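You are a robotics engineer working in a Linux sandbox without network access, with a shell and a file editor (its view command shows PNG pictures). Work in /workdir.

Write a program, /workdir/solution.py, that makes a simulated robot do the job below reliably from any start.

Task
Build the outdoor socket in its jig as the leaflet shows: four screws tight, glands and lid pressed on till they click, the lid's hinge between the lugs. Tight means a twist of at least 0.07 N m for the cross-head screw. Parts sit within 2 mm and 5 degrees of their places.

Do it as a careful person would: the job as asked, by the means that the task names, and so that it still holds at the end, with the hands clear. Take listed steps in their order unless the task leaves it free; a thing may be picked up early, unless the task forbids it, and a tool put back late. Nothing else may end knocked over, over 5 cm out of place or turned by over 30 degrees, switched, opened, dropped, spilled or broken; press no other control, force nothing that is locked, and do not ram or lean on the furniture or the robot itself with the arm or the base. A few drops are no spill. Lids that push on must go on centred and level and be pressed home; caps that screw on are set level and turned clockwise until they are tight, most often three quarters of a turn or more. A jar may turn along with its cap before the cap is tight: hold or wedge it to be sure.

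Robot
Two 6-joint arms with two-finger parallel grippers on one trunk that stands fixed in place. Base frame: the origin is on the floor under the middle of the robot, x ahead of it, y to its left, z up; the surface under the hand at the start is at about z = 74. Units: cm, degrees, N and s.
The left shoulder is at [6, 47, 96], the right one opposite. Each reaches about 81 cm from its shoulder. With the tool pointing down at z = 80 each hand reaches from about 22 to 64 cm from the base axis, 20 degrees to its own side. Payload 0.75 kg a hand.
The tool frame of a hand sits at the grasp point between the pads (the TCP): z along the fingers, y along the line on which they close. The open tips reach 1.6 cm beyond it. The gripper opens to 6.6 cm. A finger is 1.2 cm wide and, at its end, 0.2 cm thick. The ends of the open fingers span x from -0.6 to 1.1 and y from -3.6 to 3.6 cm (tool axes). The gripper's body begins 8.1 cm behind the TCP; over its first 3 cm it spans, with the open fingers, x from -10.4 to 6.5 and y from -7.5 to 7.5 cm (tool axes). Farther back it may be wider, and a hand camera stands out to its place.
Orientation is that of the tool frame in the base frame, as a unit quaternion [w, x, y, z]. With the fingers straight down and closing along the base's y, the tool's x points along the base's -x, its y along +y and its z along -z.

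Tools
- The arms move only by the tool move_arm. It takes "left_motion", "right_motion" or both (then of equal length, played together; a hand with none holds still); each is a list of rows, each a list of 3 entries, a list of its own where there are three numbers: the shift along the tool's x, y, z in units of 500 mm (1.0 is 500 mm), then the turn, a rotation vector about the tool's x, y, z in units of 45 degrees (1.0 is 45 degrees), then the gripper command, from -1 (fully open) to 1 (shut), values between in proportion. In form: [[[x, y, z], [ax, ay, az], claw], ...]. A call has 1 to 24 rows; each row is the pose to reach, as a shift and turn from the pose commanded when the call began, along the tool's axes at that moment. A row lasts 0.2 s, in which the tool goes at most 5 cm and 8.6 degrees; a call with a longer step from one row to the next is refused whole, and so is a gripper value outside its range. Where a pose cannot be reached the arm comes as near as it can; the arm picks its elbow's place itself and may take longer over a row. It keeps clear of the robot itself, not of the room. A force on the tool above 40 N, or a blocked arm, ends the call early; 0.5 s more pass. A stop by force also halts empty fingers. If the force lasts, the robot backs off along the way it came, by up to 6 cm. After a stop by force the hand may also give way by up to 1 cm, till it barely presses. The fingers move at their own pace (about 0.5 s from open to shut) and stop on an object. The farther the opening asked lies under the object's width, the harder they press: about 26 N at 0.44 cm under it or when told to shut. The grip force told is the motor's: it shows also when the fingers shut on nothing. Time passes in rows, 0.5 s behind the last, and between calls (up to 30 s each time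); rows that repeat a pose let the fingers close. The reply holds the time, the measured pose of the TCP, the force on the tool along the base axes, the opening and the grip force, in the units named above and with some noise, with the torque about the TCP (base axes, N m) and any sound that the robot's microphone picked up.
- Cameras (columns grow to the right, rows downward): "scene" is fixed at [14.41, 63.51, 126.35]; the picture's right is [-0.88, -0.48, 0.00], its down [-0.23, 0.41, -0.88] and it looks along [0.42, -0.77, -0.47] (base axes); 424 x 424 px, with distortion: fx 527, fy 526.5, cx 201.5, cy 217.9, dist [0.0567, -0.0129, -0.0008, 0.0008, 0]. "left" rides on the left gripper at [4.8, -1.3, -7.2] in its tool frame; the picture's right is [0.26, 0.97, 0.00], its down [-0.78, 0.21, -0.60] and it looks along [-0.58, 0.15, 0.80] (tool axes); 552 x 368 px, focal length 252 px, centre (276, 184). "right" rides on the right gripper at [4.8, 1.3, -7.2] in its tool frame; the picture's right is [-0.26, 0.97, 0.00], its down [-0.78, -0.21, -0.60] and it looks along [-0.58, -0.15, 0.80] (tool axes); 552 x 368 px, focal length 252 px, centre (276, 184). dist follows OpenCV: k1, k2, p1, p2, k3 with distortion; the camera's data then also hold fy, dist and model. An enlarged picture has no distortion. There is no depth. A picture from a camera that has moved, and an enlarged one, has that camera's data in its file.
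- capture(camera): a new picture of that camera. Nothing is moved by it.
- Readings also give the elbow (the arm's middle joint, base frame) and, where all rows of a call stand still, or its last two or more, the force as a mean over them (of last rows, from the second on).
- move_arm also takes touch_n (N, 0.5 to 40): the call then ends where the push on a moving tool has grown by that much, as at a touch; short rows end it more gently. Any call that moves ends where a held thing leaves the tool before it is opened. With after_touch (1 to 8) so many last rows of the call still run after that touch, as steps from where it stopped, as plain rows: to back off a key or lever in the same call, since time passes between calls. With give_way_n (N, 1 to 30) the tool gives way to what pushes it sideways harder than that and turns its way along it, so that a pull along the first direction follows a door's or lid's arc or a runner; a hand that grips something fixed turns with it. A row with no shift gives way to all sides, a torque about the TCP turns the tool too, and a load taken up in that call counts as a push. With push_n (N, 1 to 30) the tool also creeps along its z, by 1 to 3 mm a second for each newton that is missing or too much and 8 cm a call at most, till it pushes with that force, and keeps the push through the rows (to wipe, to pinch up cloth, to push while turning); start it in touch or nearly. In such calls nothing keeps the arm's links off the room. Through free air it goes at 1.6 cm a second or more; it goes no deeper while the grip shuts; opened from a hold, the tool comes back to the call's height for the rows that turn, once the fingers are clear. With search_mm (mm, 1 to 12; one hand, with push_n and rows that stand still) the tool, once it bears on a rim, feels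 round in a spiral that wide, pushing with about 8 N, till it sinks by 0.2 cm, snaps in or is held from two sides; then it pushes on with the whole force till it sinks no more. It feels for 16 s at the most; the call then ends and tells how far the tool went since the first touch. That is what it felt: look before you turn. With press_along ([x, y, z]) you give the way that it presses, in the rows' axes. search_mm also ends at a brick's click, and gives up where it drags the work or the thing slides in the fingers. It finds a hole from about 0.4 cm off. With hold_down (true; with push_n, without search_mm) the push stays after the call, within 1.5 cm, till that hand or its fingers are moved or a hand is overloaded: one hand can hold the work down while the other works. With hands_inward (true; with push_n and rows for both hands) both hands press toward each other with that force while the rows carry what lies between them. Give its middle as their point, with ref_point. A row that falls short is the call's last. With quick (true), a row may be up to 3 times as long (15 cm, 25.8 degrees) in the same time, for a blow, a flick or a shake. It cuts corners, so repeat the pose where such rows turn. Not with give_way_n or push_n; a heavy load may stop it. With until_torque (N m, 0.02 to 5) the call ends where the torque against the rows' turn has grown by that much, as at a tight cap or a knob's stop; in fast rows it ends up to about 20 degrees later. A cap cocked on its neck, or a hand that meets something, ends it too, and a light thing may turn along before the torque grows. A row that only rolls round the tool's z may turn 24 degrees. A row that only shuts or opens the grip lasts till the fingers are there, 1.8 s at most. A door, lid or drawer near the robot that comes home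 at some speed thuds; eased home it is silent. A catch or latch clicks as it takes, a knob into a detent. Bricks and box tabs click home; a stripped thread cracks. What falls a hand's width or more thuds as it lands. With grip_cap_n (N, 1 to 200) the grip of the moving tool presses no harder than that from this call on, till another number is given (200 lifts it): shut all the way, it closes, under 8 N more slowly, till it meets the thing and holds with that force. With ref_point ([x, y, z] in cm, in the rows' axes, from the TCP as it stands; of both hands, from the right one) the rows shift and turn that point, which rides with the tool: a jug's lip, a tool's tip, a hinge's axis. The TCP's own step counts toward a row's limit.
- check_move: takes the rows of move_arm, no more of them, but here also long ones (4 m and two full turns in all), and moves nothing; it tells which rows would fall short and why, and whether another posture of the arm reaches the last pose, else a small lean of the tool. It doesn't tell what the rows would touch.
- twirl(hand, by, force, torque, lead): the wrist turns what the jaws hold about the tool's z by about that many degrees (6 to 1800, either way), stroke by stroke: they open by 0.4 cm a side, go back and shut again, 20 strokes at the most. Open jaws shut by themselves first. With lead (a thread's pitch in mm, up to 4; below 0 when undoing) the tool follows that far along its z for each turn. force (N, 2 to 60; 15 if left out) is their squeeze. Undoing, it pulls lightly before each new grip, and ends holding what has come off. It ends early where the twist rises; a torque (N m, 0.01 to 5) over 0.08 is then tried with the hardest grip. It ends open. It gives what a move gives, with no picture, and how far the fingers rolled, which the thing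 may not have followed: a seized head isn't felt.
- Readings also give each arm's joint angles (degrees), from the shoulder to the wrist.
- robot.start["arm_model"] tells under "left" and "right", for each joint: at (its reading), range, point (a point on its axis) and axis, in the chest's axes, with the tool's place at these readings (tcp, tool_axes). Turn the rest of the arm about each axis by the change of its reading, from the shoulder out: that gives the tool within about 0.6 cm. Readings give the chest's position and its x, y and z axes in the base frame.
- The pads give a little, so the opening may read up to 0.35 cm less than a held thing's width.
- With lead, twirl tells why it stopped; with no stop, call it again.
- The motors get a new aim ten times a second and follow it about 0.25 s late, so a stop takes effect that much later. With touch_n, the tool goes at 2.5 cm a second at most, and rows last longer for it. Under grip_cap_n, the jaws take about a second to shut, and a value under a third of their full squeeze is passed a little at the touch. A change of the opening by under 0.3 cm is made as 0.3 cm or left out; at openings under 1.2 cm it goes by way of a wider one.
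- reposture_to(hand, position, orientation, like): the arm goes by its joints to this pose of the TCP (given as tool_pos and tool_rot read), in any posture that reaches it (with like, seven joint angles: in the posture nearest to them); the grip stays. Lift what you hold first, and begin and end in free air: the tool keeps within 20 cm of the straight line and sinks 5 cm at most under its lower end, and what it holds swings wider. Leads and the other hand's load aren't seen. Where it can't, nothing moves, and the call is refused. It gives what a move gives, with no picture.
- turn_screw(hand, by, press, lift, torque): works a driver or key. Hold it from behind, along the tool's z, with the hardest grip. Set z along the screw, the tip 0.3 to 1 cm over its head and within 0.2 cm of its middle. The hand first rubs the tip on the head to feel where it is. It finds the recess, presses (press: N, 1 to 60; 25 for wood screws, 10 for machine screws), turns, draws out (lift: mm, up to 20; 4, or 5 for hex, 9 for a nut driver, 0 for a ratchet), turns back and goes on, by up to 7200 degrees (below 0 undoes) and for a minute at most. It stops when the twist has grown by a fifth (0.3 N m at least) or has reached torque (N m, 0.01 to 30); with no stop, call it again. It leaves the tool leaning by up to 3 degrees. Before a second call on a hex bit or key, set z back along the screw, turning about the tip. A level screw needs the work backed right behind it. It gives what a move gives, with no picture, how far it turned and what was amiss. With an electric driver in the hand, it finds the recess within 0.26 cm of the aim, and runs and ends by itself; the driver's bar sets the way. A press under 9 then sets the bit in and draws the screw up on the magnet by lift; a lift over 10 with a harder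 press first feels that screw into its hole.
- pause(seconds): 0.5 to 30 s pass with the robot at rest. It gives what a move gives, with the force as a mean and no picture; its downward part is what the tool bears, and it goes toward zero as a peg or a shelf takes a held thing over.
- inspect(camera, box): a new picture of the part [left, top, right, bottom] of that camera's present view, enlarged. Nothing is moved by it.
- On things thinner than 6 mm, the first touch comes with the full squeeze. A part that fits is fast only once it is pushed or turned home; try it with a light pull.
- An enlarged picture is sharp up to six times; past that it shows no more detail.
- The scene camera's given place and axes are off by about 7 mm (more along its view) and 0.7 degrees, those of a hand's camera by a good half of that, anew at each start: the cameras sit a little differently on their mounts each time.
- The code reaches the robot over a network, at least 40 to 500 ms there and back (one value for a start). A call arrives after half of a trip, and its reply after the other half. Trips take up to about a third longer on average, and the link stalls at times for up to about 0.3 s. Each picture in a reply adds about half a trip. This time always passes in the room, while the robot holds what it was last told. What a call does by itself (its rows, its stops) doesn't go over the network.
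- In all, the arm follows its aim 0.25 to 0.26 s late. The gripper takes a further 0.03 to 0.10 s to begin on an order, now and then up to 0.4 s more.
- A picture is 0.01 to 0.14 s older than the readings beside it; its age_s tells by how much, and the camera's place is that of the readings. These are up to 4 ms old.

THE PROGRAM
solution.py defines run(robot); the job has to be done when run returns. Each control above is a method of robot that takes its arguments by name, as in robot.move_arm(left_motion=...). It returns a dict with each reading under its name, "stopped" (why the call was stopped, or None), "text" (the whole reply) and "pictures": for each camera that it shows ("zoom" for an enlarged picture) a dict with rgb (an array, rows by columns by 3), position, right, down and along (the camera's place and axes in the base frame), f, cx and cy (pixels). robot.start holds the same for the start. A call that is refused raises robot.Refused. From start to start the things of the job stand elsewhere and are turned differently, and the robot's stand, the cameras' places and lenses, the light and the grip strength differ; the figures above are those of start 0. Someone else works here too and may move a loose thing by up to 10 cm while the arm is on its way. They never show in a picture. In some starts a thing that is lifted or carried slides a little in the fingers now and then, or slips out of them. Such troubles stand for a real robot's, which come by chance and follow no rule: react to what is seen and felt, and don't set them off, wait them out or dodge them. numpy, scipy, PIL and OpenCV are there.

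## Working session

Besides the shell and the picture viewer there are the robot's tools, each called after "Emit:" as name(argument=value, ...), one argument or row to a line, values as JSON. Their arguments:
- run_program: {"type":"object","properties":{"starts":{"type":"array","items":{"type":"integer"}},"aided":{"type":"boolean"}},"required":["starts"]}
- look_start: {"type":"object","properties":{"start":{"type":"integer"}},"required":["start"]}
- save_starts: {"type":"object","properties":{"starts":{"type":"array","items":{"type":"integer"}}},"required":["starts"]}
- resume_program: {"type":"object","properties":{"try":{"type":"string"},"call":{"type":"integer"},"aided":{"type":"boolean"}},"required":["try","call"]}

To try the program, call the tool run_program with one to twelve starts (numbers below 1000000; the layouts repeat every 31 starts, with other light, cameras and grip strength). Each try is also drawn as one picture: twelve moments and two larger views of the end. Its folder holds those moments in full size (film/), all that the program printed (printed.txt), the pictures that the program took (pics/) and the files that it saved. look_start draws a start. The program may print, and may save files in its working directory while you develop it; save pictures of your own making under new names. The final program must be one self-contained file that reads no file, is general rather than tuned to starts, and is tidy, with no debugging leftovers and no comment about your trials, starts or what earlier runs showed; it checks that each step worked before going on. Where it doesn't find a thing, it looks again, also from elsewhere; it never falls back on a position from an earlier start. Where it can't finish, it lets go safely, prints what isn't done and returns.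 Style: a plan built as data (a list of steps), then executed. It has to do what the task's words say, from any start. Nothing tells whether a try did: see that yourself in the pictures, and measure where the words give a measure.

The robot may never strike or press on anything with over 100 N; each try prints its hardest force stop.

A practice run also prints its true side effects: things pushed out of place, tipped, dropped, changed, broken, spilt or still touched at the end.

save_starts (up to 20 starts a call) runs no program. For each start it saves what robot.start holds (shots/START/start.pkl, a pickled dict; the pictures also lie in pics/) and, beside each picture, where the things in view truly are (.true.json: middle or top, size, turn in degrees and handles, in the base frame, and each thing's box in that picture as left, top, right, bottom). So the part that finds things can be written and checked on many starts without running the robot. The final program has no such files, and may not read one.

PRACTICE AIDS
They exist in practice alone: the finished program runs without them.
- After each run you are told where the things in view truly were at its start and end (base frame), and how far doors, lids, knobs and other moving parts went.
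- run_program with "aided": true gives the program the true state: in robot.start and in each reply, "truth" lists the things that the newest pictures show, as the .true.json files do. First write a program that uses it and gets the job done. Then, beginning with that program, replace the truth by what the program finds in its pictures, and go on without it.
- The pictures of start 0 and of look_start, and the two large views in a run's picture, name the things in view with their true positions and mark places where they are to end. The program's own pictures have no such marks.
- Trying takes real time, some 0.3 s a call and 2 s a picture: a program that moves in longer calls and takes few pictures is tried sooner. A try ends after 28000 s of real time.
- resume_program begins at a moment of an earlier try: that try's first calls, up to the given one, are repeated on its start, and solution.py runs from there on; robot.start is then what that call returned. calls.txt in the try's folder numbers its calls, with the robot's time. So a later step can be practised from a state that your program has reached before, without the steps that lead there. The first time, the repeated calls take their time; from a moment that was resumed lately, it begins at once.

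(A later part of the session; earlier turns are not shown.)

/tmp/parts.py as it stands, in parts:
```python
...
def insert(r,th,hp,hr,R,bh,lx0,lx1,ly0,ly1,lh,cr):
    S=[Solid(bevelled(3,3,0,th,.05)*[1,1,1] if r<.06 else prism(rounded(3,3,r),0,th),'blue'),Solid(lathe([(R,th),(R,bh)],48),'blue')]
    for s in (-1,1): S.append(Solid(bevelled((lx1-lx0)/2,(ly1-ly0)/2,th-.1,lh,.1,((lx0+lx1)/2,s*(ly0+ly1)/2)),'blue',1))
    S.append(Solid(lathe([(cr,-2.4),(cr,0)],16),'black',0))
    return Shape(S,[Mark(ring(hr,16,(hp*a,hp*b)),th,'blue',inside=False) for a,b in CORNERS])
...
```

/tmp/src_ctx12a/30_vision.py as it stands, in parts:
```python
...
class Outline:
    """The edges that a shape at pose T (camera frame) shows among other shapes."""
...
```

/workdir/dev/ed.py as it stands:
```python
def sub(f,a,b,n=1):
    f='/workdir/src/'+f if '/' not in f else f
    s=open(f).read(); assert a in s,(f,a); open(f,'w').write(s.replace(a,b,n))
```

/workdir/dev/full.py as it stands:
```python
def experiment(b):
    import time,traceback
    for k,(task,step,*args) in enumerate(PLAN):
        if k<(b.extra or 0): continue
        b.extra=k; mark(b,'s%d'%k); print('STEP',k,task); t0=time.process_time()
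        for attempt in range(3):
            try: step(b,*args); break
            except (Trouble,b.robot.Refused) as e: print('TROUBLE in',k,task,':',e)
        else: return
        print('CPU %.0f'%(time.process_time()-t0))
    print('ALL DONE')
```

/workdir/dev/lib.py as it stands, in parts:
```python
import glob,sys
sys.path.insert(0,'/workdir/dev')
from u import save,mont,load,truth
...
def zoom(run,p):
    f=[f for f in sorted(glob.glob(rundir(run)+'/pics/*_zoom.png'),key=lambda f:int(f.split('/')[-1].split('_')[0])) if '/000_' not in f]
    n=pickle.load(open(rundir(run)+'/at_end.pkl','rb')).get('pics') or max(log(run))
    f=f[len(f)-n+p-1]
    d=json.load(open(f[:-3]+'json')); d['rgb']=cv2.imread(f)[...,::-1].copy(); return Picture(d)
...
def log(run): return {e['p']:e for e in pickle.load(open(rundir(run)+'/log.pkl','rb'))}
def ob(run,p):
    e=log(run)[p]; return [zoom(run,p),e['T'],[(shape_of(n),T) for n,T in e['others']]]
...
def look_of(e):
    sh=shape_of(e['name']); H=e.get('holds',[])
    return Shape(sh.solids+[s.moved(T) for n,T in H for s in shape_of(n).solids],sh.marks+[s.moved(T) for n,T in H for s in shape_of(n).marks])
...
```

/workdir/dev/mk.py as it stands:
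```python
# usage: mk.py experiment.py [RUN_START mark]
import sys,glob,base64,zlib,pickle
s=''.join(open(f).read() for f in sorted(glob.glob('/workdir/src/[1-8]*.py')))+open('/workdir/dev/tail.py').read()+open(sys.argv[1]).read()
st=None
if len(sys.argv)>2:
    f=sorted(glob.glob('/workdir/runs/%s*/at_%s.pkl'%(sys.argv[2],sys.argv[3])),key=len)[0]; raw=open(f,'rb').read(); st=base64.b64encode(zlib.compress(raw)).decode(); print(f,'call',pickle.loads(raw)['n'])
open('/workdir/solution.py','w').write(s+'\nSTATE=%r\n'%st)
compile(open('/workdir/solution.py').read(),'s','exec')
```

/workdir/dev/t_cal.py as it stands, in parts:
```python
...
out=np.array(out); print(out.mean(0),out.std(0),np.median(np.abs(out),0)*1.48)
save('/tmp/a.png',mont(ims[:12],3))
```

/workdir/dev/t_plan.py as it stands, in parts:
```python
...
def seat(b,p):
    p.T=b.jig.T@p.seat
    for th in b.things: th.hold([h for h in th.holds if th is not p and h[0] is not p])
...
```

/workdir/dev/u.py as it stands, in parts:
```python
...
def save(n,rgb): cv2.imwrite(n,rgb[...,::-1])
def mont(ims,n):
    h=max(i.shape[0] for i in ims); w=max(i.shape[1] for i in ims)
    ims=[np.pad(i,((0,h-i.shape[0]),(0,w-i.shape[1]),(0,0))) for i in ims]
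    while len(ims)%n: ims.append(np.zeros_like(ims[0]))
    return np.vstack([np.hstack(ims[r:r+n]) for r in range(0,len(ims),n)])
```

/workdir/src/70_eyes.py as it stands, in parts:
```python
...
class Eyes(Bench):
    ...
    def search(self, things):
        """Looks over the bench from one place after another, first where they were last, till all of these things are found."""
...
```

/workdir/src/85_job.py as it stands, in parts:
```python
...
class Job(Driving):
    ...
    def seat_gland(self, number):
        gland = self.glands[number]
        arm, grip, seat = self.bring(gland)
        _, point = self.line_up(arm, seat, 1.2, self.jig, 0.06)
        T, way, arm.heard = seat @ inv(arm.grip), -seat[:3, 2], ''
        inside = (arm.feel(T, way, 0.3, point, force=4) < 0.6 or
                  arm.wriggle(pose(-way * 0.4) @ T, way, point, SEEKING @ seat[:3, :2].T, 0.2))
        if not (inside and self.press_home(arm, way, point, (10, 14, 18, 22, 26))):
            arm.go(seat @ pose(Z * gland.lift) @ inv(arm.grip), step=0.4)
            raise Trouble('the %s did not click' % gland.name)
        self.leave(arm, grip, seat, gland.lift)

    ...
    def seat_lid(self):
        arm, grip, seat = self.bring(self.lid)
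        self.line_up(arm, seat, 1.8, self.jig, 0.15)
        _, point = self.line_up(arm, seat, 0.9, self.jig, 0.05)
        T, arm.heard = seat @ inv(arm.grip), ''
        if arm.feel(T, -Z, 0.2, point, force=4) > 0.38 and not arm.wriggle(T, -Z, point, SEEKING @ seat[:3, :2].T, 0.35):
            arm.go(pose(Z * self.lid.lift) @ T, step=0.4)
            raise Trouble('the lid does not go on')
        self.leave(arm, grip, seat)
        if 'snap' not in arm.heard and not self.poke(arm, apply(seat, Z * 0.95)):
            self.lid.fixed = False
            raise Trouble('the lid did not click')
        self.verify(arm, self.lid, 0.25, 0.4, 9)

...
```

```bash
cd /workdir && export OMP_NUM_THREADS=1 OPENBLAS_NUM_THREADS=1 && python3 - <<'E'
import sys; sys.path.insert(0,'dev')
from ed import sub
sub('src/85_job.py',"SEEKING @ seat[:3, :2].T, 0.2))","SEEKING @ seat[:3, :2].T, 0.2, 3))")
sub('src/85_job.py',"SEEKING @ seat[:3, :2].T, 0.35):","SEEKING @ seat[:3, :2].T, 0.35, 3):")
sub('dev/full.py',"for attempt in range(3)","for attempt in range(4)")
E
python3 dev/mk.py dev/full.py
```

```text
(no output)
```

Emit:
run_program(
  starts=[9,15,16,19,20,22,23,24,27,30],
  aided=true,
)

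```text
start 9: the program ran to its end; ended at 555 s after 291 calls; force stops 0; side effects: os gland1 is still touched; picture: runs/058_start9/film.png
truly, at the start (base frame, cm): large socket box middle [41.6, 6.7, 76.5], turned -118.0 degrees; terminal strip middle [46.5, 25.5, 74.7], turned -41.0 degrees; large gasket middle [55.6, 13.3, 75.4], turned -114.0 degrees; large socket insert middle [34.9, -15.0, 76.2], turned 78.0 degrees; large cable gland middle [43.4, -31.7, 75.5], turned 57.0 degrees; large cable gland middle [39.5, -37.7, 75.5], turned 57.0 degrees; cross-head screw middle [40.9, -27.8, 75.2], turned 57.0 degrees; cross-head screw middle [38.9, -30.9, 75.2], turned 57.0 degrees; cross-head screw middle [37.0, -33.9, 75.2], turned 57.0 degrees; cross-head screw middle [35.0, -36.9, 75.2], turned 57.0 degrees; large socket lid middle [59.2, -4.6, 74.6], turned 54.0 degrees; electric cross screwdriver middle [57.5, -32.9, 89.9], turned -88.0 degrees; way bar (green end pushed in: it drives in; red: o middle [57.0, -32.9, 84.8], slid to 0.5 (shut -0.5, open 0.5); screw stand middle [39.7, -33.6, 74.6], turned -123.0 degrees; cross screwdriver middle [57.8, -41.2, 84.1], turned -88.0 degrees; gasket rest middle [55.6, 13.3, 74.6], turned -114.0 degrees
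truly, at the end (base frame, cm): large socket box middle [50.4, -15.0, 77.9], turned -90.0 degrees; terminal strip middle [50.4, -14.9, 76.4], turned 0.0 degrees; large gasket middle [55.6, 13.3, 75.4], turned -114.0 degrees; large socket insert middle [34.9, -15.0, 76.2], turned 78.0 degrees; large cable gland middle [43.4, -31.6, 75.5], turned 57.0 degrees; large cable gland middle [42.0, -29.2, 80.3], turned -177.0 degrees; cross-head screw middle [40.9, -27.8, 75.2], turned 57.0 degrees; cross-head screw middle [38.9, -30.8, 75.2], turned 57.0 degrees; cross-head screw middle [36.9, -33.8, 75.2], turned 57.0 degrees; large socket lid middle [59.2, -4.6, 74.6], turned 54.0 degrees; screw stand middle [39.7, -33.6, 74.6], turned -123.0 degrees; way bar (green end pushed in: it drives in; red: o middle [57.0, -32.9, 84.8], slid to 0.5 (shut -0.5, open 0.5); electric cross screwdriver shaft middle [57.5, -32.9, 79.5], turned to -0.0 degrees (shut 0.0, open 360.0); tool block middle [57.7, -37.1, 77.5], turned -88.0 degrees; electric cross screwdriver middle [57.5, -32.9, 89.9], turned -88.0 degrees; cross screwdriver middle [57.8, -41.2, 84.1], turned -88.0 degrees
truly, parts that move: way bar (green end pushed in: it drives in; red: o slides from -5 (shut) to 5 (open) mm: 5 at the start, 5 to 5 on the way, 5 at the end; electric cross screwdriver shaft turns from 0 (shut) to 360 (open) degrees: -0 at the start, -0 to -0 on the way, -0 at the end
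TROUBLE in 5 press in the right gland : there is no free way for the right arm
TROUBLE in 5 press in the right gland : there is no free way for the right arm
TROUBLE in 5 press in the right gland : there is no free way for the right arm
TROUBLE in 5 press in the right gland : there is no free way for the right arm

start 15: the program ran to its end; ended at 1977 s after 1134 calls; force stops 0; side effects: none; picture: runs/058_start15/film.png
truly, at the start (base frame, cm): large socket box middle [34.5, 2.6, 76.5], turned 46.0 degrees; terminal strip middle [56.9, 0.4, 74.7], turned 47.0 degrees; large gasket middle [44.5, 13.0, 75.4], turned -90.0 degrees; large socket insert middle [64.0, 25.2, 76.2], turned 179.0 degrees; large cable gland middle [41.9, -30.4, 75.5], turned 57.0 degrees; large cable gland middle [37.9, -36.5, 75.5], turned 57.0 degrees; cross-head screw middle [39.4, -26.6, 75.2], turned 57.0 degrees; cross-head screw middle [37.4, -29.6, 75.2], turned 57.0 degrees; large socket lid middle [55.0, 16.0, 74.6], turned 122.0 degrees; electric cross screwdriver middle [58.1, -29.1, 89.9], turned -89.0 degrees; cross screwdriver middle [58.4, -37.5, 84.1], turned -89.0 degrees; way bar (green end pushed in: it drives in; red: o middle [57.6, -29.1, 84.8], slid to 0.5 (shut -0.5, open 0.5); gasket rest middle [44.5, 13.0, 74.6], turned -90.0 degrees; screw stand middle [38.2, -32.4, 74.6], turned -123.0 degrees; electric cross screwdriver shaft middle [58.1, -29.1, 79.5], turned to -0.0 degrees (shut 0.0, open 360.0); tool block middle [58.3, -33.3, 77.5], turned -89.0 degrees
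truly, at the end (base frame, cm): large socket box middle [50.4, -15.0, 77.9], turned -90.0 degrees; terminal strip middle [50.4, -15.0, 76.4], turned 0.0 degrees; large gasket middle [50.4, -15.0, 80.5], turned -90.0 degrees; large socket insert middle [50.5, -15.0, 79.9], turned -90.0 degrees; large cable gland middle [50.4, -11.7, 77.3], turned 180.0 degrees; large cable gland middle [50.4, -18.3, 77.3], turned 180.0 degrees; cross-head screw middle [52.7, -12.7, 80.4], turned 142.0 degrees; cross-head screw middle [52.7, -17.3, 80.4], turned 64.0 degrees; cross-head screw middle [48.1, -12.7, 80.4], turned -71.0 degrees; cross-head screw middle [48.1, -17.3, 80.4], turned 56.0 degrees; large socket lid middle [50.3, -15.0, 81.6], turned -90.0 degrees; electric cross screwdriver middle [57.0, -29.1, 89.9], turned -95.0 degrees; screw stand middle [38.2, -32.4, 74.6], turned -123.0 degrees; spring clip middle [45.4, 33.4, 77.7], turned -90.0 degrees; spring clip middle [45.4, 37.8, 77.7], turned -90.0 degrees; pillar thumb nut middle [45.4, 42.2, 76.7], turned 90.0 degrees
truly, parts that move: way bar (green end pushed in: it drives in; red: o slides from -5 (shut) to 5 (open) mm: 5 at the start, 5 to 5 on the way, 5 at the end; electric cross screwdriver shaft turns from 0 (shut) to 360 (open) degrees: -0 at the start, -9618.1 to 1.3 on the way, -9617.5 at the end
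ALL DONE

start 16: the program ran to its end; ended at 1710 s after 930 calls; force stops 0; side effects: none; picture: runs/058_start16/film.png
truly, at the start (base frame, cm): large socket box middle [30.8, 3.9, 76.5], turned 41.0 degrees; terminal strip middle [50.5, 17.3, 74.7], turned -91.0 degrees; large gasket middle [38.2, 30.4, 75.4], turned -73.0 degrees; large socket insert middle [59.6, -10.0, 76.2], turned 35.0 degrees; large cable gland middle [43.3, -19.3, 75.5], turned 69.0 degrees; large cable gland middle [40.7, -26.1, 75.5], turned 69.0 degrees; cross-head screw middle [40.0, -16.2, 75.2], turned 69.0 degrees; cross-head screw middle [38.7, -19.5, 75.2], turned 69.0 degrees; cross-head screw middle [37.4, -22.9, 75.2], turned 69.0 degrees; cross-head screw middle [36.2, -26.3, 75.2], turned 69.0 degrees; large socket lid middle [55.9, 9.6, 74.6], turned 80.0 degrees; electric cross screwdriver middle [58.7, -22.6, 89.9], turned -78.0 degrees; way bar (green end pushed in: it drives in; red: o middle [58.2, -22.7, 84.8], slid to 0.5 (shut -0.5, open 0.5); screw stand middle [40.1, -22.1, 74.6], turned -111.0 degrees; cross screwdriver middle [60.6, -30.8, 84.1], turned -78.0 degrees; gasket rest middle [38.2, 30.4, 74.6], turned -73.0 degrees
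truly, at the end (base frame, cm): large socket box middle [50.4, -5.0, 77.9], turned 89.0 degrees; terminal strip middle [50.4, -5.0, 76.4], turned -2.0 degrees; large gasket middle [38.2, 30.4, 75.4], turned -73.0 degrees; large socket insert middle [59.6, -10.0, 76.2], turned 35.0 degrees; large cable gland middle [27.5, -5.4, 75.2], turned -172.0 degrees; large cable gland middle [50.4, -8.2, 77.3], turned 179.0 degrees; cross-head screw middle [40.0, -16.1, 75.2], turned 69.0 degrees; large socket lid middle [55.9, 9.6, 74.6], turned 80.0 degrees; screw stand middle [40.1, -22.0, 74.6], turned -111.0 degrees; gasket rest middle [38.2, 30.4, 74.6], turned -73.0 degrees; way bar (green end pushed in: it drives in; red: o middle [57.8, -22.7, 84.8], slid to 0.5 (shut -0.5, open 0.5); spring clip middle [45.4, 43.4, 77.7], turned -90.0 degrees; electric cross screwdriver middle [58.2, -22.6, 89.9], turned -92.0 degrees; spring clip middle [45.4, 47.8, 77.7], turned -90.0 degrees; tool block middle [59.4, -26.9, 77.5], turned -76.0 degrees; pillar thumb nut middle [45.4, 52.2, 76.7], turned 90.0 degrees
truly, parts that move: way bar (green end pushed in: it drives in; red: o slides from -5 (shut) to 5 (open) mm: 5 at the start, 5 to 5 on the way, 5 at the end; electric cross screwdriver shaft turns from 0 (shut) to 360 (open) degrees: -0 at the start, -127.9 to 0.6 on the way, -126.3 at the end
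TROUBLE in 2 set the box into the jig : the box slipped out of the fingers
TROUBLE in 5 press in the right gland : the jig does not show
TROUBLE in 6 press in the left gland : the left gland slipped out of the fingers
TROUBLE in 6 press in the left gland : could not get hold of the left gland
TROUBLE in 6 press in the left gland : could not get hold of the left gland
TROUBLE in 6 press in the left gland : could not get hold of the left gland

start 19: the program ran to its end; ended at 1905 s after 1037 calls; force stops 0; side effects: os rack pz is still touched; os rack power is still touched; picture: runs/058_start19/film.png
truly, at the start (base frame, cm): large socket box middle [39.6, 9.2, 76.5], turned 72.0 degrees; terminal strip middle [50.0, 10.8, 74.7], turned -69.0 degrees; large gasket middle [43.9, 32.4, 75.4], turned -105.0 degrees; large socket insert middle [34.0, -5.7, 76.2], turned 160.0 degrees; large cable gland middle [45.4, -20.5, 75.5], turned 60.0 degrees; large cable gland middle [41.9, -26.7, 75.5], turned 60.0 degrees; cross-head screw middle [42.7, -16.8, 75.2], turned 60.0 degrees; cross-head screw middle [40.9, -20.0, 75.2], turned 60.0 degrees; cross-head screw middle [39.1, -23.1, 75.2], turned 60.0 degrees; cross-head screw middle [37.3, -26.2, 75.2], turned 60.0 degrees; large socket lid middle [61.8, 6.3, 74.6], turned -27.0 degrees; electric cross screwdriver middle [60.0, -21.7, 89.9], turned -86.0 degrees; way bar (green end pushed in: it drives in; red: o middle [59.5, -21.7, 84.8], slid to 0.5 (shut -0.5, open 0.5); screw stand middle [41.9, -22.7, 74.6], turned -120.0 degrees; cross screwdriver middle [60.8, -30.0, 84.1], turned -86.0 degrees; electric cross screwdriver shaft middle [60.1, -21.7, 79.5], turned to -0.0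 degrees (shut 0.0, open 360.0)
truly, at the end (base frame, cm): large socket box middle [50.5, -4.9, 77.9], turned 90.0 degrees; terminal strip middle [50.4, -4.9, 76.4], turned 0.0 degrees; large gasket middle [50.4, -5.0, 80.5], turned 90.0 degrees; large socket insert middle [50.6, -5.0, 79.9], turned -90.0 degrees; large cable gland middle [50.5, -1.7, 77.3], turned 180.0 degrees; cross-head screw middle [48.2, -2.7, 80.8], turned -52.0 degrees; large socket lid middle [61.8, 6.3, 74.6], turned -27.0 degrees; electric cross screwdriver middle [61.2, -18.0, 89.9], turned 124.0 degrees; cross screwdriver middle [60.7, -26.6, 84.1], turned -104.0 degrees; way bar (green end pushed in: it drives in; red: o middle [61.5, -17.9, 84.8], slid to 0.5 (shut -0.5, open 0.5); electric cross screwdriver shaft middle [60.9, -18.3, 79.5], turned to -3.5 degrees (shut 0.0, open 360.0); tool block middle [60.7, -22.5, 77.5], turned -92.0 degrees; screw stand middle [42.1, -22.4, 74.6], turned -120.0 degrees; spring clip middle [45.4, 43.4, 77.7], turned -90.0 degrees; gasket rest middle [43.8, 32.3, 74.6], turned -105.0 degrees; outdoor socket leaflet middle [80.7, 2.7, 87.3], turned -87.0 degrees
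truly, parts that move: way bar (green end pushed in: it drives in; red: o slides from -5 (shut) to 5 (open) mm: 5 at the start, 5 to 5 on the way, 5 at the end; electric cross screwdriver shaft turns from 0 (shut) to 360 (open) degrees: -0 at the start, -3.5 to 0.2 on the way, -3.5 at the end
TROUBLE in 5 press in the right gland : there is no free way for the right arm
TROUBLE in 5 press in the right gland : there is no free way for the right arm
TROUBLE in 10 stand screw 2 in its hole : the screw 2 does not show in its place
TROUBLE in 13 drive screw 1 tight : the driver is not where it was
TROUBLE in 13 drive screw 1 tight : the driver is not where it was
TROUBLE in 13 drive screw 1 tight : the left arm does not reach where it should
TROUBLE in 13 drive screw 1 tight : the left arm does not reach where it should

start 20: the program ran to its end; ended at 1385 s after 721 calls; force stops 0; side effects: os rack power is still touched; picture: runs/058_start20/film.png
truly, at the start (base frame, cm): large socket box middle [45.0, 11.1, 76.5], turned -150.0 degrees; terminal strip middle [51.6, -14.2, 74.7], turned 73.0 degrees; large gasket middle [43.1, 26.4, 75.4], turned -70.0 degrees; large socket insert middle [55.5, 6.8, 76.2], turned 149.0 degrees; large cable gland middle [37.7, -15.7, 75.5], turned 89.0 degrees; large cable gland middle [37.5, -22.9, 75.5], turned 89.0 degrees; cross-head screw middle [33.6, -13.7, 75.2], turned 89.0 degrees; cross-head screw middle [33.5, -17.3, 75.2], turned 89.0 degrees; cross-head screw middle [33.4, -20.9, 75.2], turned 89.0 degrees; cross-head screw middle [33.3, -24.5, 75.2], turned 89.0 degrees; large socket lid middle [55.0, 16.7, 74.6], turned 153.0 degrees; screw stand middle [35.6, -19.3, 74.6], turned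 -91.0 degrees; gasket rest middle [43.1, 26.4, 74.6], turned -70.0 degrees; electric cross screwdriver middle [60.8, -23.6, 89.9], turned -90.0 degrees; way bar (green end pushed in: it drives in; red: o middle [60.3, -23.6, 84.8], slid to 0.5 (shut -0.5, open 0.5)
truly, at the end (base frame, cm): large socket box middle [50.4, -5.0, 77.9], turned 91.0 degrees; large gasket middle [50.4, -5.0, 80.5], turned 90.0 degrees; large socket insert middle [51.2, 20.0, 76.2], turned -131.0 degrees; large cable gland middle [50.3, -1.7, 77.3], turned -179.0 degrees; large cable gland middle [50.4, -8.3, 77.3], turned 1.0 degrees; cross-head screw middle [33.5, -13.6, 75.2], turned 87.0 degrees; cross-head screw middle [33.4, -17.2, 75.2], turned 87.0 degrees; cross-head screw middle [33.2, -20.8, 75.2], turned 87.0 degrees; cross-head screw middle [33.0, -24.4, 75.2], turned 87.0 degrees; large socket lid middle [56.9, 19.9, 74.6], turned 146.0 degrees; electric cross screwdriver middle [59.6, -24.1, 97.4], turned -88.0 degrees; way bar (green end pushed in: it drives in; red: o middle [59.1, -24.2, 92.4], slid to 0.5 (shut -0.5, open 0.5); electric cross screwdriver shaft middle [59.6, -24.2, 87.0], turned to -162.1 degrees (shut 0.0, open 360.0); gasket rest middle [43.0, 26.4, 74.6], turned -70.0 degrees; tool block middle [59.8, -28.4, 77.5], turned -85.0 degrees; terminal cover middle [55.9, 39.5, 75.0], turned -90.0 degrees
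truly, parts that move: way bar (green end pushed in: it drives in; red: o slides from -5 (shut) to 5 (open) mm: 5 at the start, 5 to 5 on the way, 5 at the end; electric cross screwdriver shaft turns from 0 (shut) to 360 (open) degrees: -0 at the start, -162.6 to 2.3 on the way, -162.1 at the end
TROUBLE in 5 press in the right gland : the right gland slipped out of the fingers
TROUBLE in 5 press in the right gland : the right gland slipped out of the fingers
TROUBLE in 7 lay the gasket on the box : the gasket slipped out of the fingers
TROUBLE in 8 set the insert on the gasket : the insert slipped out of the fingers
TROUBLE in 8 set the insert on the gasket : there is no room to move the insert to
TROUBLE in 8 set the insert on the gasket : there is no room to move the insert to
TROUBLE in 8 set the insert on the gasket : there is no room to move the insert to

start 22: the program ran to its end; ended at 1595 s after 965 calls; force stops 0; side effects: none; picture: runs/058_start22/film.png
truly, at the start (base frame, cm): large socket box middle [34.4, 4.2, 76.5], turned 102.0 degrees; terminal strip middle [56.1, 9.0, 74.7], turned -132.0 degrees; large gasket middle [53.9, 28.0, 75.4], turned -68.0 degrees; large socket insert middle [30.8, 19.7, 76.2], turned -6.0 degrees; large cable gland middle [48.4, -23.5, 75.5], turned 96.0 degrees; large cable gland middle [49.1, -30.7, 75.5], turned 96.0 degrees; large socket lid middle [47.2, 10.1, 74.6], turned 146.0 degrees; electric cross screwdriver middle [60.4, -20.2, 89.9], turned -99.0 degrees; gasket rest middle [53.9, 28.0, 74.6], turned -68.0 degrees; way bar (green end pushed in: it drives in; red: o middle [59.9, -20.1, 84.8], slid to 0.5 (shut -0.5, open 0.5); cross screwdriver middle [59.1, -28.4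, 84.1], turned -99.0 degrees; screw stand middle [46.8, -27.4, 74.6], turned -84.0 degrees; electric cross screwdriver shaft middle [60.4, -20.2, 79.5], turned to -0.0 degrees (shut 0.0, open 360.0); spring clip middle [45.4, 43.4, 77.7], turned -90.0 degrees; tool block middle [59.8, -24.4, 77.5], turned -99.0 degrees; terminal cover middle [55.9, 39.5, 75.0], turned -90.0 degrees
truly, at the end (base frame, cm): large socket box middle [50.4, -5.0, 77.9], turned 90.0 degrees; terminal strip middle [50.5, -5.0, 76.4], turned -180.0 degrees; large gasket middle [50.4, -5.0, 80.5], turned 180.0 degrees; large socket insert middle [50.6, -5.0, 79.9], turned -90.0 degrees; large cable gland middle [50.4, -1.8, 77.3], turned -180.0 degrees; large cable gland middle [50.4, -8.3, 77.3], turned 0.0 degrees; cross-head screw middle [52.7, -2.8, 80.4], turned -174.0 degrees; cross-head screw middle [52.7, -7.3, 80.4], turned 94.0 degrees; cross-head screw middle [48.2, -2.8, 80.4], turned 6.0 degrees; cross-head screw middle [48.2, -7.3, 80.4], turned -140.0 degrees; large socket lid middle [50.4, -5.0, 81.6], turned -90.0 degrees; spring clip middle [45.4, 43.4, 77.7], turned -90.0 degrees; screw stand middle [46.5, -27.4, 74.6], turned -85.0 degrees; spring clip middle [45.4, 47.8, 77.7], turned -90.0 degrees; cross screwdriver middle [59.1, -28.5, 84.1], turned -99.0 degrees; electric cross screwdriver middle [60.1, -20.1, 89.9], turned -103.0 degrees
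truly, parts that move: way bar (green end pushed in: it drives in; red: o slides from -5 (shut) to 5 (open) mm: 5 at the start, 5 to 5 on the way, 5 at the end; electric cross screwdriver shaft turns from 0 (shut) to 360 (open) degrees: -0 at the start, -9540.4 to 1.4 on the way, -9539.7 at the end
TROUBLE in 17 put the driver back : the driver does not go into the tool block
ALL DONE

start 23: the program ran to its end; ended at 1119 s after 630 calls; force stops 0; side effects: os rack power is still touched; picture: runs/058_start23/film.png
truly, at the start (base frame, cm): large socket box middle [38.0, -3.4, 76.5], turned 160.0 degrees; terminal strip middle [58.0, 21.1, 74.7], turned 126.0 degrees; large gasket middle [47.7, 23.6, 75.4], turned -129.0 degrees; large socket insert middle [63.2, 0.2, 76.2], turned -86.0 degrees; large cable gland middle [45.8, -23.0, 75.5], turned 73.0 degrees; large cable gland middle [43.6, -29.9, 75.5], turned 73.0 degrees; cross-head screw middle [39.1, -30.3, 75.2], turned 73.0 degrees; large socket lid middle [63.5, 11.0, 74.6], turned 27.0 degrees; gasket rest middle [47.7, 23.6, 74.6], turned -129.0 degrees; electric cross screwdriver middle [58.7, -20.0, 89.9], turned -78.0 degrees; way bar (green end pushed in: it drives in; red: o middle [58.3, -20.1, 84.8], slid to 0.5 (shut -0.5, open 0.5); cross screwdriver middle [60.5, -28.1, 84.1], turned -78.0 degrees; screw stand middle [42.8, -25.9, 74.6], turned -107.0 degrees; spring clip middle [45.4, 43.4, 77.7], turned -90.0 degrees; tool block middle [59.7, -24.1, 77.5], turned -78.0 degrees; terminal cover middle [55.9, 39.5, 75.0], turned -90.0 degrees
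truly, at the end (base frame, cm): large socket box middle [50.4, -5.0, 77.9], turned -90.0 degrees; terminal strip middle [50.4, -5.0, 76.4], turned 1.0 degrees; large gasket middle [50.4, -5.0, 80.5], turned 90.0 degrees; large socket insert middle [63.2, 0.2, 76.2], turned -86.0 degrees; large cable gland middle [50.4, -1.7, 77.3], turned 0.0 degrees; large socket lid middle [63.5, 11.0, 74.6], turned 27.0 degrees; electric cross screwdriver middle [57.3, -20.1, 97.4], turned -87.0 degrees; way bar (green end pushed in: it drives in; red: o middle [56.8, -20.1, 92.4], slid to 0.5 (shut -0.5, open 0.5); electric cross screwdriver shaft middle [57.3, -20.0, 87.0], turned to -412.2 degrees (shut 0.0, open 360.0); cross screwdriver middle [59.6, -28.3, 84.1], turned -72.0 degrees; tool block middle [58.5, -24.3, 77.5], turned -72.0 degrees; screw stand middle [42.8, -25.8, 74.6], turned -107.0 degrees; spring clip middle [45.4, 43.4, 77.7], turned -90.0 degrees; spring clip middle [45.4, 47.8, 77.7], turned -90.0 degrees; outdoor socket leaflet middle [79.8, 5.5, 87.3], turned -93.0 degrees; gasket rest middle [47.6, 23.5, 74.6], turned -129.0 degrees
truly, parts that move: way bar (green end pushed in: it drives in; red: o slides from -5 (shut) to 5 (open) mm: 5 at the start, 5 to 5 on the way, 5 at the end; electric cross screwdriver shaft turns from 0 (shut) to 360 (open) degrees: -0 at the start, -412.2 to 1.6 on the way, -412.2 at the end
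TROUBLE in 5 press in the right gland : the jig does not show
TROUBLE in 5 press in the right gland : the right arm fell short of a pose
TROUBLE in 5 press in the right gland : the jig does not show
TROUBLE in 8 set the insert on the gasket : there is no room to move the insert to
TROUBLE in 8 set the insert on the gasket : there is no room to move the insert to
TROUBLE in 8 set the insert on the gasket : the driver does not go into the tool block
TROUBLE in 8 set the insert on the gasket : there is no room to move the insert to

start 24: the program ran to its end; ended at 1737 s after 977 calls; force stops 0; side effects: none; picture: runs/058_start24/film.png
truly, at the start (base frame, cm): large socket box middle [46.6, 11.9, 76.5], turned -10.0 degrees; terminal strip middle [35.6, 23.0, 74.7], turned 101.0 degrees; large gasket middle [50.1, 31.1, 75.4], turned -114.0 degrees; large socket insert middle [39.1, 1.5, 76.2], turned -15.0 degrees; large cable gland middle [46.9, -26.5, 75.5], turned 66.0 degrees; large cable gland middle [44.0, -33.1, 75.5], turned 66.0 degrees; cross-head screw middle [43.8, -23.1, 75.2], turned 66.0 degrees; cross-head screw middle [42.4, -26.4, 75.2], turned 66.0 degrees; cross-head screw middle [40.9, -29.7, 75.2], turned 66.0 degrees; cross-head screw middle [39.4, -33.0, 75.2], turned 66.0 degrees; large socket lid middle [56.2, 14.8, 74.6], turned -116.0 degrees; electric cross screwdriver middle [58.3, -21.3, 89.9], turned -91.0 degrees; way bar (green end pushed in: it drives in; red: o middle [57.8, -21.3, 84.8], slid to 0.5 (shut -0.5, open 0.5); screw stand middle [43.6, -29.0, 74.6], turned -114.0 degrees; cross screwdriver middle [58.2, -29.7, 84.1], turned -91.0 degrees; electric cross screwdriver shaft middle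 [58.3, -21.3, 79.5], turned to -0.0 degrees (shut 0.0, open 360.0)
truly, at the end (base frame, cm): large socket box middle [50.4, -5.1, 77.9], turned -90.0 degrees; terminal strip middle [50.4, -5.1, 76.4], turned -1.0 degrees; large gasket middle [50.3, -5.0, 80.5], turned -180.0 degrees; large socket insert middle [50.5, -5.0, 79.9], turned -90.0 degrees; large cable gland middle [50.4, -1.8, 77.3], turned 0.0 degrees; large cable gland middle [50.4, -8.3, 77.3], turned 0.0 degrees; cross-head screw middle [52.7, -2.8, 80.4], turned 162.0 degrees; cross-head screw middle [52.7, -7.3, 80.4], turned -147.0 degrees; cross-head screw middle [48.1, -2.8, 80.4], turned 127.0 degrees; cross-head screw middle [48.1, -7.3, 80.4], turned 123.0 degrees; large socket lid middle [50.4, -5.0, 81.6], turned -89.0 degrees; electric cross screwdriver middle [57.6, -21.4, 89.9], turned -92.0 degrees; screw stand middle [43.7, -28.8, 74.6], turned -115.0 degrees; cross screwdriver middle [58.1, -29.8, 84.1], turned -89.0 degrees; spring clip middle [45.4, 43.4, 77.7], turned -90.0 degrees; way bar (green end pushed in: it drives in; red: o middle [57.2, -21.4, 84.8], slid to 0.5 (shut -0.5, open 0.5)
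truly, parts that move: way bar (green end pushed in: it drives in; red: o slides from -5 (shut) to 5 (open) mm: 5 at the start, 5 to 5 on the way, 5 at the end; electric cross screwdriver shaft turns from 0 (shut) to 360 (open) degrees: -0 at the start, -9518.6 to 0.2 on the way, -9518.4 at the end
ALL DONE

start 27: the program ran to its end; ended at 369 s after 246 calls; force stops 0; side effects: os rack power is still touched; picture: runs/058_start27/film.png
truly, at the start (base frame, cm): large socket box middle [33.8, 13.8, 76.5], turned 65.0 degrees; terminal strip middle [62.8, -10.8, 74.7], turned 36.0 degrees; large gasket middle [59.6, 31.1, 75.4], turned -99.0 degrees; large socket insert middle [39.4, -3.4, 76.2], turned -38.0 degrees; large cable gland middle [44.3, -20.1, 75.5], turned 86.0 degrees; large cable gland middle [43.8, -27.3, 75.5], turned 86.0 degrees; cross-head screw middle [40.3, -18.0, 75.2], turned 86.0 degrees; cross-head screw middle [40.0, -21.6, 75.2], turned 86.0 degrees; cross-head screw middle [39.7, -25.2, 75.2], turned 86.0 degrees; cross-head screw middle [39.5, -28.8, 75.2], turned 86.0 degrees; large socket lid middle [46.9, 17.9, 74.6], turned 146.0 degrees; electric cross screwdriver middle [58.8, -20.9, 89.9], turned -74.0 degrees; screw stand middle [42.0, -23.6, 74.6], turned -94.0 degrees; way bar (green end pushed in: it drives in; red: o middle [58.4, -21.0, 84.8], slid to 0.5 (shut -0.5, open 0.5); electric cross screwdriver shaft middle [58.9, -20.9, 79.5], turned to -0.0 degrees (shut 0.0, open 360.0); cross screwdriver middle [61.2, -28.9, 84.1], turned -74.0 degrees
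truly, at the end (base frame, cm): large socket box middle [50.5, -4.9, 77.9], turned 90.0 degrees; terminal strip middle [62.8, -10.8, 74.7], turned 36.0 degrees; large gasket middle [59.6, 31.1, 75.4], turned -99.0 degrees; large socket insert middle [39.4, -3.4, 76.2], turned -38.0 degrees; large cable gland middle [44.3, -20.1, 75.5], turned 86.0 degrees; large cable gland middle [43.8, -27.3, 75.5], turned 86.0 degrees; cross-head screw middle [40.3, -18.0, 75.2], turned 86.0 degrees; cross-head screw middle [40.0, -21.6, 75.2], turned 86.0 degrees; cross-head screw middle [39.7, -25.2, 75.2], turned 86.0 degrees; large socket lid middle [46.9, 17.9, 74.6], turned 146.0 degrees; electric cross screwdriver middle [58.6, -21.1, 97.7], turned -82.0 degrees; way bar (green end pushed in: it drives in; red: o middle [58.1, -21.2, 92.7], slid to 0.5 (shut -0.5, open 0.5); electric cross screwdriver shaft middle [58.5, -21.1, 87.3], turned to -61.3 degrees (shut 0.0, open 360.0); cross screwdriver middle [61.1, -29.0, 84.1], turned -72.0 degrees; tool block middle [59.7, -25.1, 77.5], turned -72.0 degrees; screw stand middle [42.0, -23.6, 74.6], turned -94.0 degrees
truly, parts that move: way bar (green end pushed in: it drives in; red: o slides from -5 (shut) to 5 (open) mm: 5 at the start, 5 to 5 on the way, 5 at the end; electric cross screwdriver shaft turns from 0 (shut) to 360 (open) degrees: -0 at the start, -63.7 to -0 on the way, -61.3 at the end
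TROUBLE in 2 set the box into the jig : the jig does not show
TROUBLE in 2 set the box into the jig : the jig does not show
TROUBLE in 3 lay the terminal strip into the box : there is no free way for the right arm
TROUBLE in 3 lay the terminal strip into the box : the driver does not go into the tool block
TROUBLE in 3 lay the terminal strip into the box : the driver does not go into the tool block
TROUBLE in 3 lay the terminal strip into the box : there is no free way for the right arm

start 30: the program ran to its end; ended at 1505 s after 884 calls; force stops 0; side effects: none; picture: runs/058_start30/film.png
truly, at the start (base frame, cm): large socket box middle [30.3, -2.8, 76.5], turned -103.0 degrees; terminal strip middle [61.5, 0.8, 74.7], turned 167.0 degrees; large gasket middle [41.3, 5.2, 75.4], turned -93.0 degrees; large socket insert middle [36.4, -12.7, 76.2], turned -8.0 degrees; large cable gland middle [42.4, -28.9, 75.5], turned 58.0 degrees; large cable gland middle [38.5, -35.0, 75.5], turned 58.0 degrees; cross-head screw middle [39.8, -25.2, 75.2], turned 58.0 degrees; cross-head screw middle [37.9, -28.2, 75.2], turned 58.0 degrees; large socket lid middle [54.4, 10.0, 74.6], turned -97.0 degrees; electric cross screwdriver middle [60.6, -30.7, 89.9], turned -88.0 degrees; gasket rest middle [41.3, 5.2, 74.6], turned -93.0 degrees; cross screwdriver middle [61.0, -39.1, 84.1], turned -88.0 degrees; way bar (green end pushed in: it drives in; red: o middle [60.1, -30.7, 84.8], slid to 0.5 (shut -0.5, open 0.5); screw stand middle [38.7, -31.0, 74.6], turned -122.0 degrees; tool block middle [60.8, -34.9, 77.5], turned -88.0 degrees; spring clip middle [45.4, 33.4, 77.7], turned -90.0 degrees
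truly, at the end (base frame, cm): large socket box middle [50.4, -15.0, 77.9], turned -90.0 degrees; terminal strip middle [50.4, -15.0, 76.4], turned 180.0 degrees; large gasket middle [50.4, -15.0, 80.5], turned 90.0 degrees; large socket insert middle [50.5, -15.0, 79.9], turned -90.0 degrees; large cable gland middle [50.4, -11.7, 77.3], turned 180.0 degrees; large cable gland middle [50.3, -18.2, 77.3], turned 180.0 degrees; cross-head screw middle [52.7, -12.7, 80.4], turned 125.0 degrees; cross-head screw middle [52.6, -17.3, 80.4], turned 177.0 degrees; cross-head screw middle [48.1, -12.7, 80.4], turned -80.0 degrees; cross-head screw middle [48.1, -17.2, 80.4], turned 112.0 degrees; large socket lid middle [50.4, -15.0, 81.6], turned -90.0 degrees; spring clip middle [45.4, 33.4, 77.7], turned -90.0 degrees; screw stand middle [38.7, -30.7, 74.6], turned -124.0 degrees; spring clip middle [45.4, 37.8, 77.7], turned -90.0 degrees; pillar thumb nut middle [45.4, 42.2, 76.7], turned 90.0 degrees; pillar thumb nut middle [45.4, 46.6, 76.7], turned 90.0 degrees
truly, parts that move: way bar (green end pushed in: it drives in; red: o slides from -5 (shut) to 5 (open) mm: 5 at the start, 5 to 5 on the way, 5 at the end; electric cross screwdriver shaft turns from 0 (shut) to 360 (open) degrees: -0 at the start, -9645.4 to -0 on the way, -9645.4 at the end
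ALL DONE
```

```bash
cd /workdir; sed -n '/^STEP 5 /,$p' runs/058_start9/dev.txt | grep -vE "feel|settle|jaws" | cut -c1-260 | head -32; echo; sed -n '/^STEP 5 /,/^STEP 6/p' runs/058_start19/dev.txt | grep -vE "feel|settle|jaws" | cut -c1-260 | head -24
```

```text
STEP 5 press in the right gland
[200] plan ('right gland', (False,), 'right', 37, array([-0.11,  0.06,  0.84]), 'F', array([ 50.75, -18.44]), 150, array([ 0.3 ,  0.8 , -0.52]), True)
  [205 p57] r sees stand 0.72 n355 reach 3.5 d [0.13 0.86 0.74] [ 3.2 -1.9  0. ]
  [206 p58] r sees right gland 0.96 n314 reach 0.5 d [ 0.03 -0.03  0.09] [-0.5 -0.6 -0.1]
  [208 p59] r sees right gland 0.95 n358 reach 0.4 d [ 0.02 -0.   -0.  ] [-0.4 -0.5  0. ]
  [214 p60] r sees right gland 0.81 n323 reach 0.3 d [ 0.01 -0.03  0.01] [-0.6 -0.7 -0.2]
[214] pick (True, 2.18, array([-0.04,  0.02,  0.07, -0.01, -0.64, -0.14]))
  [218 p61] r sees jig 0.58 n828 reach 2.7 d [0.9  0.43 0.14] [-1.6 -1.8 -1.1]
  [221 p62] r sees jig 0.58 n633 reach 2.9 d [0.98 0.7  1.8 ] [ 1.6 -3.8 -0.7]
  [222] CHECK right hand would fall short: row 10, 11, 12, 15, 16, 17 (row 10: joint 6 at its end (1 is at the shoulder); short by 1.0 cm and 45.0 degrees; another posture of the arm reaches the last pose)
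TROUBLE in 5 press in the right gland : there is no free way for the right arm
  [226 p63] r sees right gland 0.81 n317 reach 0.6 d [-0.01  0.01  0.02] [ 0.1  0.8 -0.1]
  [230 p64] r sees jig 0.55 n1041 reach 0.7 d [ 0.16  0.05 -0.14] [-0.3 -0.4 -0.3]
  [233 p65] r sees jig 0.58 n651 reach 2.9 d [1.03 0.71 1.78] [ 1.6 -4.  -0.8]
  [234] CHECK right hand would fall short: row 10, 11, 12, 15, 16 (row 10: joint 6 at its end (1 is at the shoulder); short by 1.2 cm and 46.0 degrees; another posture of the arm reaches the last pose)
TROUBLE in 5 press in the right gland : there is no free way for the right arm
  [238 p66] r sees right gland 0.81 n314 reach 0.6 d [-0.    0.01 -0.  ] [-0.2 -0.2  0.2]
  [242 p67] r sees right gland 0.47 n322 reach 0.2 d [-0.01  0.   -0.03] [-0.1  0.5 -0.1]
  [242 p67] r sees right gland 0.46 n321 reach 0.8 d [-0.02  0.   -0.05] [-0.1  0.5 -0.5]
  [256 p68] r sees right gland 0.90 n172 reach 3.0 d [-0.09  0.01 -0.67] [-0.3  0.4 -0.3]
[256] plan ('right gland', (False,), 'right', 37, array([-0.11,  0.06,  0.84]), 'F', array([ 50.75, -18.44]), 150, array([ 0.3 ,  0.8 , -0.52]), True)
  [260 p69] r sees right gland 0.84 n252 reach 1.3 d [-0.08 -0.02  0.11] [0.3 0.5 0.1]
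  [262 p70] r sees right gland 0.85 n375 reach 0.4 d [ 0.15  0.   -0.12] [-0.2  0.2 -0. ]
  [268 p71] r sees right gland 0.45 n343 reach 0.3 d [ 0.1  -0.06  0.04] [ 0.2  1.5 -0.5]
  [268 p71] r sees right gland 0.44 n346 reach 0.8 d [ 0.1  -0.06  0.04] [ 0.2  1.5 -2. ]
[268] pick (True, 2.18, array([ 0.02, -0.01,  0.05,  0.13, -0.04,  0.33]))
  [273 p72] r sees jig 0.59 n802 reach 2.8 d [ 0.2  -0.07  0.71] [-0.4 -0.8 -0.4]
  [276 p73] r sees jig 0.58 n651 reach 2.9 d [1.04 0.76 1.77] [ 1.7 -4.  -0.8]
  [277] CHECK right hand would fall short: row 9, 10, 11, 12, 13, 14, 15, 16, 17, 18 (row 9: joint 6 at its end (1 is at the shoulder); short by 0.8 cm and 57.0 degrees; another posture of the arm reaches the last pose)
TROUBLE in 5 press in the right gland : there is no free way for the right arm
  [282 p74] r sees right gland 0.47 n343 reach 0.6 d [ 0.09 -0.05  0.03] [ 0.4  1.4 -2.2]
  [282 p74] r sees right gland 0.47 n341 reach 0.8 d [ 0.09 -0.05  0.03] [ 0.6  1.4 -3. ]

STEP 5 press in the right gland
  [207 p61] r sees hole in the tool block 0.95 n47 reach 4.0 d [-0.42  0.37 -0.09] [ 0.1  0.1 -0.1]
  [208 p62] r sees electric driver 0.84 n496 reach 0.2 d [ 0.01 -0.01 -0.  ] [-0.   0.  -0.1]
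  [209 p63] r sees hole in the tool block 0.96 n61 reach 2.8 d [0.01 0.01 0.  ] [-0.2  0.3  0. ]
  line up [ 0.43 -0.51  1.69] [ 0.3  0.2 -0.3]
  [212 p64] r sees electric driver 0.83 n496 reach 0.2 d [-0.01  0.    0.01] [0. 0. 0.]
  [213 p65] r sees hole in the tool block 0.91 n49 reach 2.7 d [ 0.05 -0.09  0.05] [ 0.2  0.6 -0.1]
  line up [-0.14  0.15 -0.04] [0. 0. 0.]
  [216 p66] r sees electric driver 0.84 n497 reach 0.2 d [-0.  0. -0.] [0. 0. 0.]
  [217 p67] r sees hole in the tool block 0.99 n52 reach 2.7 d [-0.04  0.07 -0.01] [-0.   0.1  0.1]
  line up [ 0.09 -0.14  0.04] [ 0.1 -0.1 -0.4]
[240] plan ('right gland', (False,), 'right', 51, array([-0.12,  0.05,  0.84]), 'n', array([50.45, -7.91]), 112, array([-0.  ,  0.63, -0.78]), True)
  [246 p68] r sees stand 0.75 n427 reach 3.5 d [0.72 0.43 0.79] [ 4.1 -1.3 -1.3]
  [247 p69] r sees right gland 0.92 n252 reach 0.5 d [-0.05  0.03  0.01] [0.4 0.2 0.4]
  [249 p70] r sees right gland 0.96 n150 reach 0.5 d [ 0.01 -0.05 -0.02] [-0.1  0.1 -0. ]
  [251 p71] r sees right gland 0.96 n169 reach 0.2 d [-0.02  0.01 -0.01] [-0.   0.1 -0. ]
  [256 p72] r sees right gland 0.75 n241 reach 0.3 d [-0.06  0.07  0.03] [-0.3  0.5  0.5]
[256] pick (True, 2.13, array([-0.03,  0.01, -0.02, -0.39,  0.24,  0.32]))
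  [261 p73] r sees jig 0.70 n443 reach 2.7 d [ 0.6  -0.26 -0.35] [-4.2  0.5 -0.6]
TROUBLE in 5 press in the right gland : there is no free way for the right arm
  [266 p74] r sees right gland 0.75 n240 reach 0.6 d [ 0.   -0.01 -0.  ] [-0.5  0.1  0.2]
  [271 p75] r sees jig 0.67 n513 reach 0.5 d [-0.06  0.08 -0.08] [-0.2 -0.   0. ]
TROUBLE in 5 press in the right gland : there is no free way for the right arm
  [276 p76] r sees right gland 0.75 n241 reach 0.6 d [ 0.   -0.01 -0.  ] [-0.4  0.2  1.5]
```

```bash
cd /workdir && for r in 058_start16 058_start23 058_start27; do echo == $r; grep -B7 "jig does not show" runs/$r/dev.txt | cut -c1-150; done
```

```text
== 058_start16
[311] settle (array([-0.05,  0.  ,  0.03]), array([ 0.31, -0.1 ,  0.13]))
[313] jaws (0, 2.13)
  [315 p88] r sees right gland 0.72 n235 reach 0.3 d [-0.06  0.14 -0.  ] [-0.1 -0.1  0. ]
[315] pick (True, 2.13, array([-0.08,  0.09, -0.03, -0.44, -0.13, -0.09]))
  [320 p89] r sees jig 0.64 n405 reach 2.7 d [ 0.12 -0.54  0.48] [-10.7  -0.2   0.1]
  [324 p90] r sees right gland 0.79 n252 reach 0.2 d [ 0.02 -0.    0.09] [-1.9  0.3  0.6]
  [325 p91] r sees jig 0.32 n780 reach 2.0 d [ 0.2   0.58 -1.92] [-6.2 -1.3 -0.4]
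TROUBLE in 5 press in the right gland : the jig does not show
== 058_start23
[255] settle (array([-0.01, -0.04, -0.  ]), array([-0.16, -0.36,  0.03]))
  [256 p74] r sees right gland 0.80 n228 reach 0.2 d [ 0.05  0.02 -0.05] [-0.7  0.3 -0.6]
  [257 p75] r sees jig 0.45 n914 reach 0.3 d [-0.07 -0.   -0.03] [ 0.7 -0.3  0.2]
  line up [0.11 0.   0.  ] [-1.6  0.2 -0.8]
[258] settle (array([0.  , 0.02, 0.  ]), array([-0.02,  0.15, -0.06]))
  [259 p76] r sees right gland 0.77 n230 reach 0.2 d [ 0. -0. -0.] [-0.2  0.2 -0.2]
  [260 p77] r sees jig 0.42 n927 reach 0.2 d [-0.08 -0.02  0.02] [0.1 0.  0.2]
TROUBLE in 5 press in the right gland : the jig does not show
--
  [302 p84] r sees jig 0.66 n677 reach 2.5 d [-0.32 -0.8   1.44] [ 3.   0.5 -1.2]
  [305 p85] r sees right gland 0.90 n237 reach 0.2 d [-0.06 -0.05  0.07] [-1.1  0.4 -1. ]
  [306 p86] r sees jig 0.48 n691 reach 1.3 d [-0.31  0.14 -0.15] [-1.7  1.3  0.4]
  line up [ 0.33 -1.18  0.19] [ 0.7 -0.8 -1.4]
[307] settle (array([0.  , 0.05, 0.01]), array([-0.09, -0.28,  0.19]))
  [308 p87] r sees right gland 0.78 n227 reach 0.2 d [ 0.03  0.01 -0.03] [-0.2  0.3 -0.4]
  [309 p88] r sees jig 0.45 n917 reach 0.3 d [-0.01 -0.01 -0.04] [ 0.6 -0.4  0.1]
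TROUBLE in 5 press in the right gland : the jig does not show
== 058_start27
[47] settle (array([ 0.05, -0.03, -0.04]), array([-0.16, -0.13,  0.19]))
[49] jaws (0, 5.92)
  [51 p22] r sees box 0.74 n927 reach 0.3 d [ 0.06  0.09 -0.01] [ 0.  -0.2  0.6]
[51] pick (True, 5.92, array([ 0.01,  0.12,  0.03,  0.22, -0.03,  0.44]))
  [54 p23] r sees jig 0.64 n290 reach 2.9 d [-1.03  0.25 -0.34] [-0.2  1.5  1. ]
  [57 p24] r sees box 0.67 n919 reach 0.2 d [-0.01 -0.01 -0.01] [-0.  -0.  -0.1]
  [58 p25] r sees jig 0.00 n0 reach 1.9 d [ 0. -0. -0.] [-0. -0. -0.]
TROUBLE in 2 set the box into the jig : the jig does not show
  [61 p26] r sees box 0.74 n915 reach 0.6 d [-0.01 -0.02  0.  ] [-0.1  0.1  0. ]
  [64 p27] r sees jig 0.65 n351 reach 2.9 d [-0.49 -0.08 -0.64] [-3.2 -2.2  4.7]
  [67 p28] r sees box 0.66 n910 reach 0.2 d [-0.01 -0.01 -0.01] [-0. -0. -0.]
  [67 p28] r sees box 0.66 n910 reach 0.8 d [-0.01 -0.   -0.01] [-0. -0. -0.]
  [68 p29] r sees jig 0.00 n0 reach 1.8 d [0. 0. 0.] [-0. -0. -0.]
TROUBLE in 2 set the box into the jig : the jig does not show
```

```bash
cd /workdir && export OMP_NUM_THREADS=1 OPENBLAS_NUM_THREADS=1; cat > dev/vv.py <<'E'
# usage: vv.py ncol scale RUN:p[r] ...
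import sys; sys.path.insert(0,'/workdir/dev')
from lib import *
ims=[]; k=float(sys.argv[2])
for a in sys.argv[3:]:
    run,q=a.split(':'); run=run.replace('_','_start') if 'start' not in run else run
    L=log(run); p=int(q.rstrip('r')); pic=zoom(run,p); im=pic.rgb.copy()
    if not q.endswith('r') and p in L:
        o=ob(run,p); O=Outline(pic,look_of(L[p]),o[1],o[2],4.0)
        if len(O.P):
            u,n,off,w=O.search(pic,o[1],3); g=(w*np.exp(-.5*(off/1.2)**2)).max(1)
            for c,v,sg in zip(u,g,O.signed):
                x,y=np.round(c).astype(int); im[max(y,0):y+2,max(x,0):x+2]=((0,255,0) if sg else (0,255,255)) if v>.3 else ((255,0,0) if sg else (255,0,255))
    if k!=1: im=cv2.resize(im,None,fx=k,fy=k,interpolation=cv2.INTER_AREA if k<1 else cv2.INTER_CUBIC)
    cv2.putText(im,a,(2,12),0,.45,(255,255,0),1); ims.append(im)
save('/tmp/a.png',mont(ims,int(sys.argv[1])))
E
sed -i 's/def rundir(run): return sorted(glob.glob(f.\/workdir\/runs\/{run}\*.),key=len)\[0\]/&/' dev/lib.py; python3 dev/vv.py 3 0.9 058_9:61 058_9:62 058_16:89 058_23:77 058_27:23 058_27:25r
```

```text
(no output)
```

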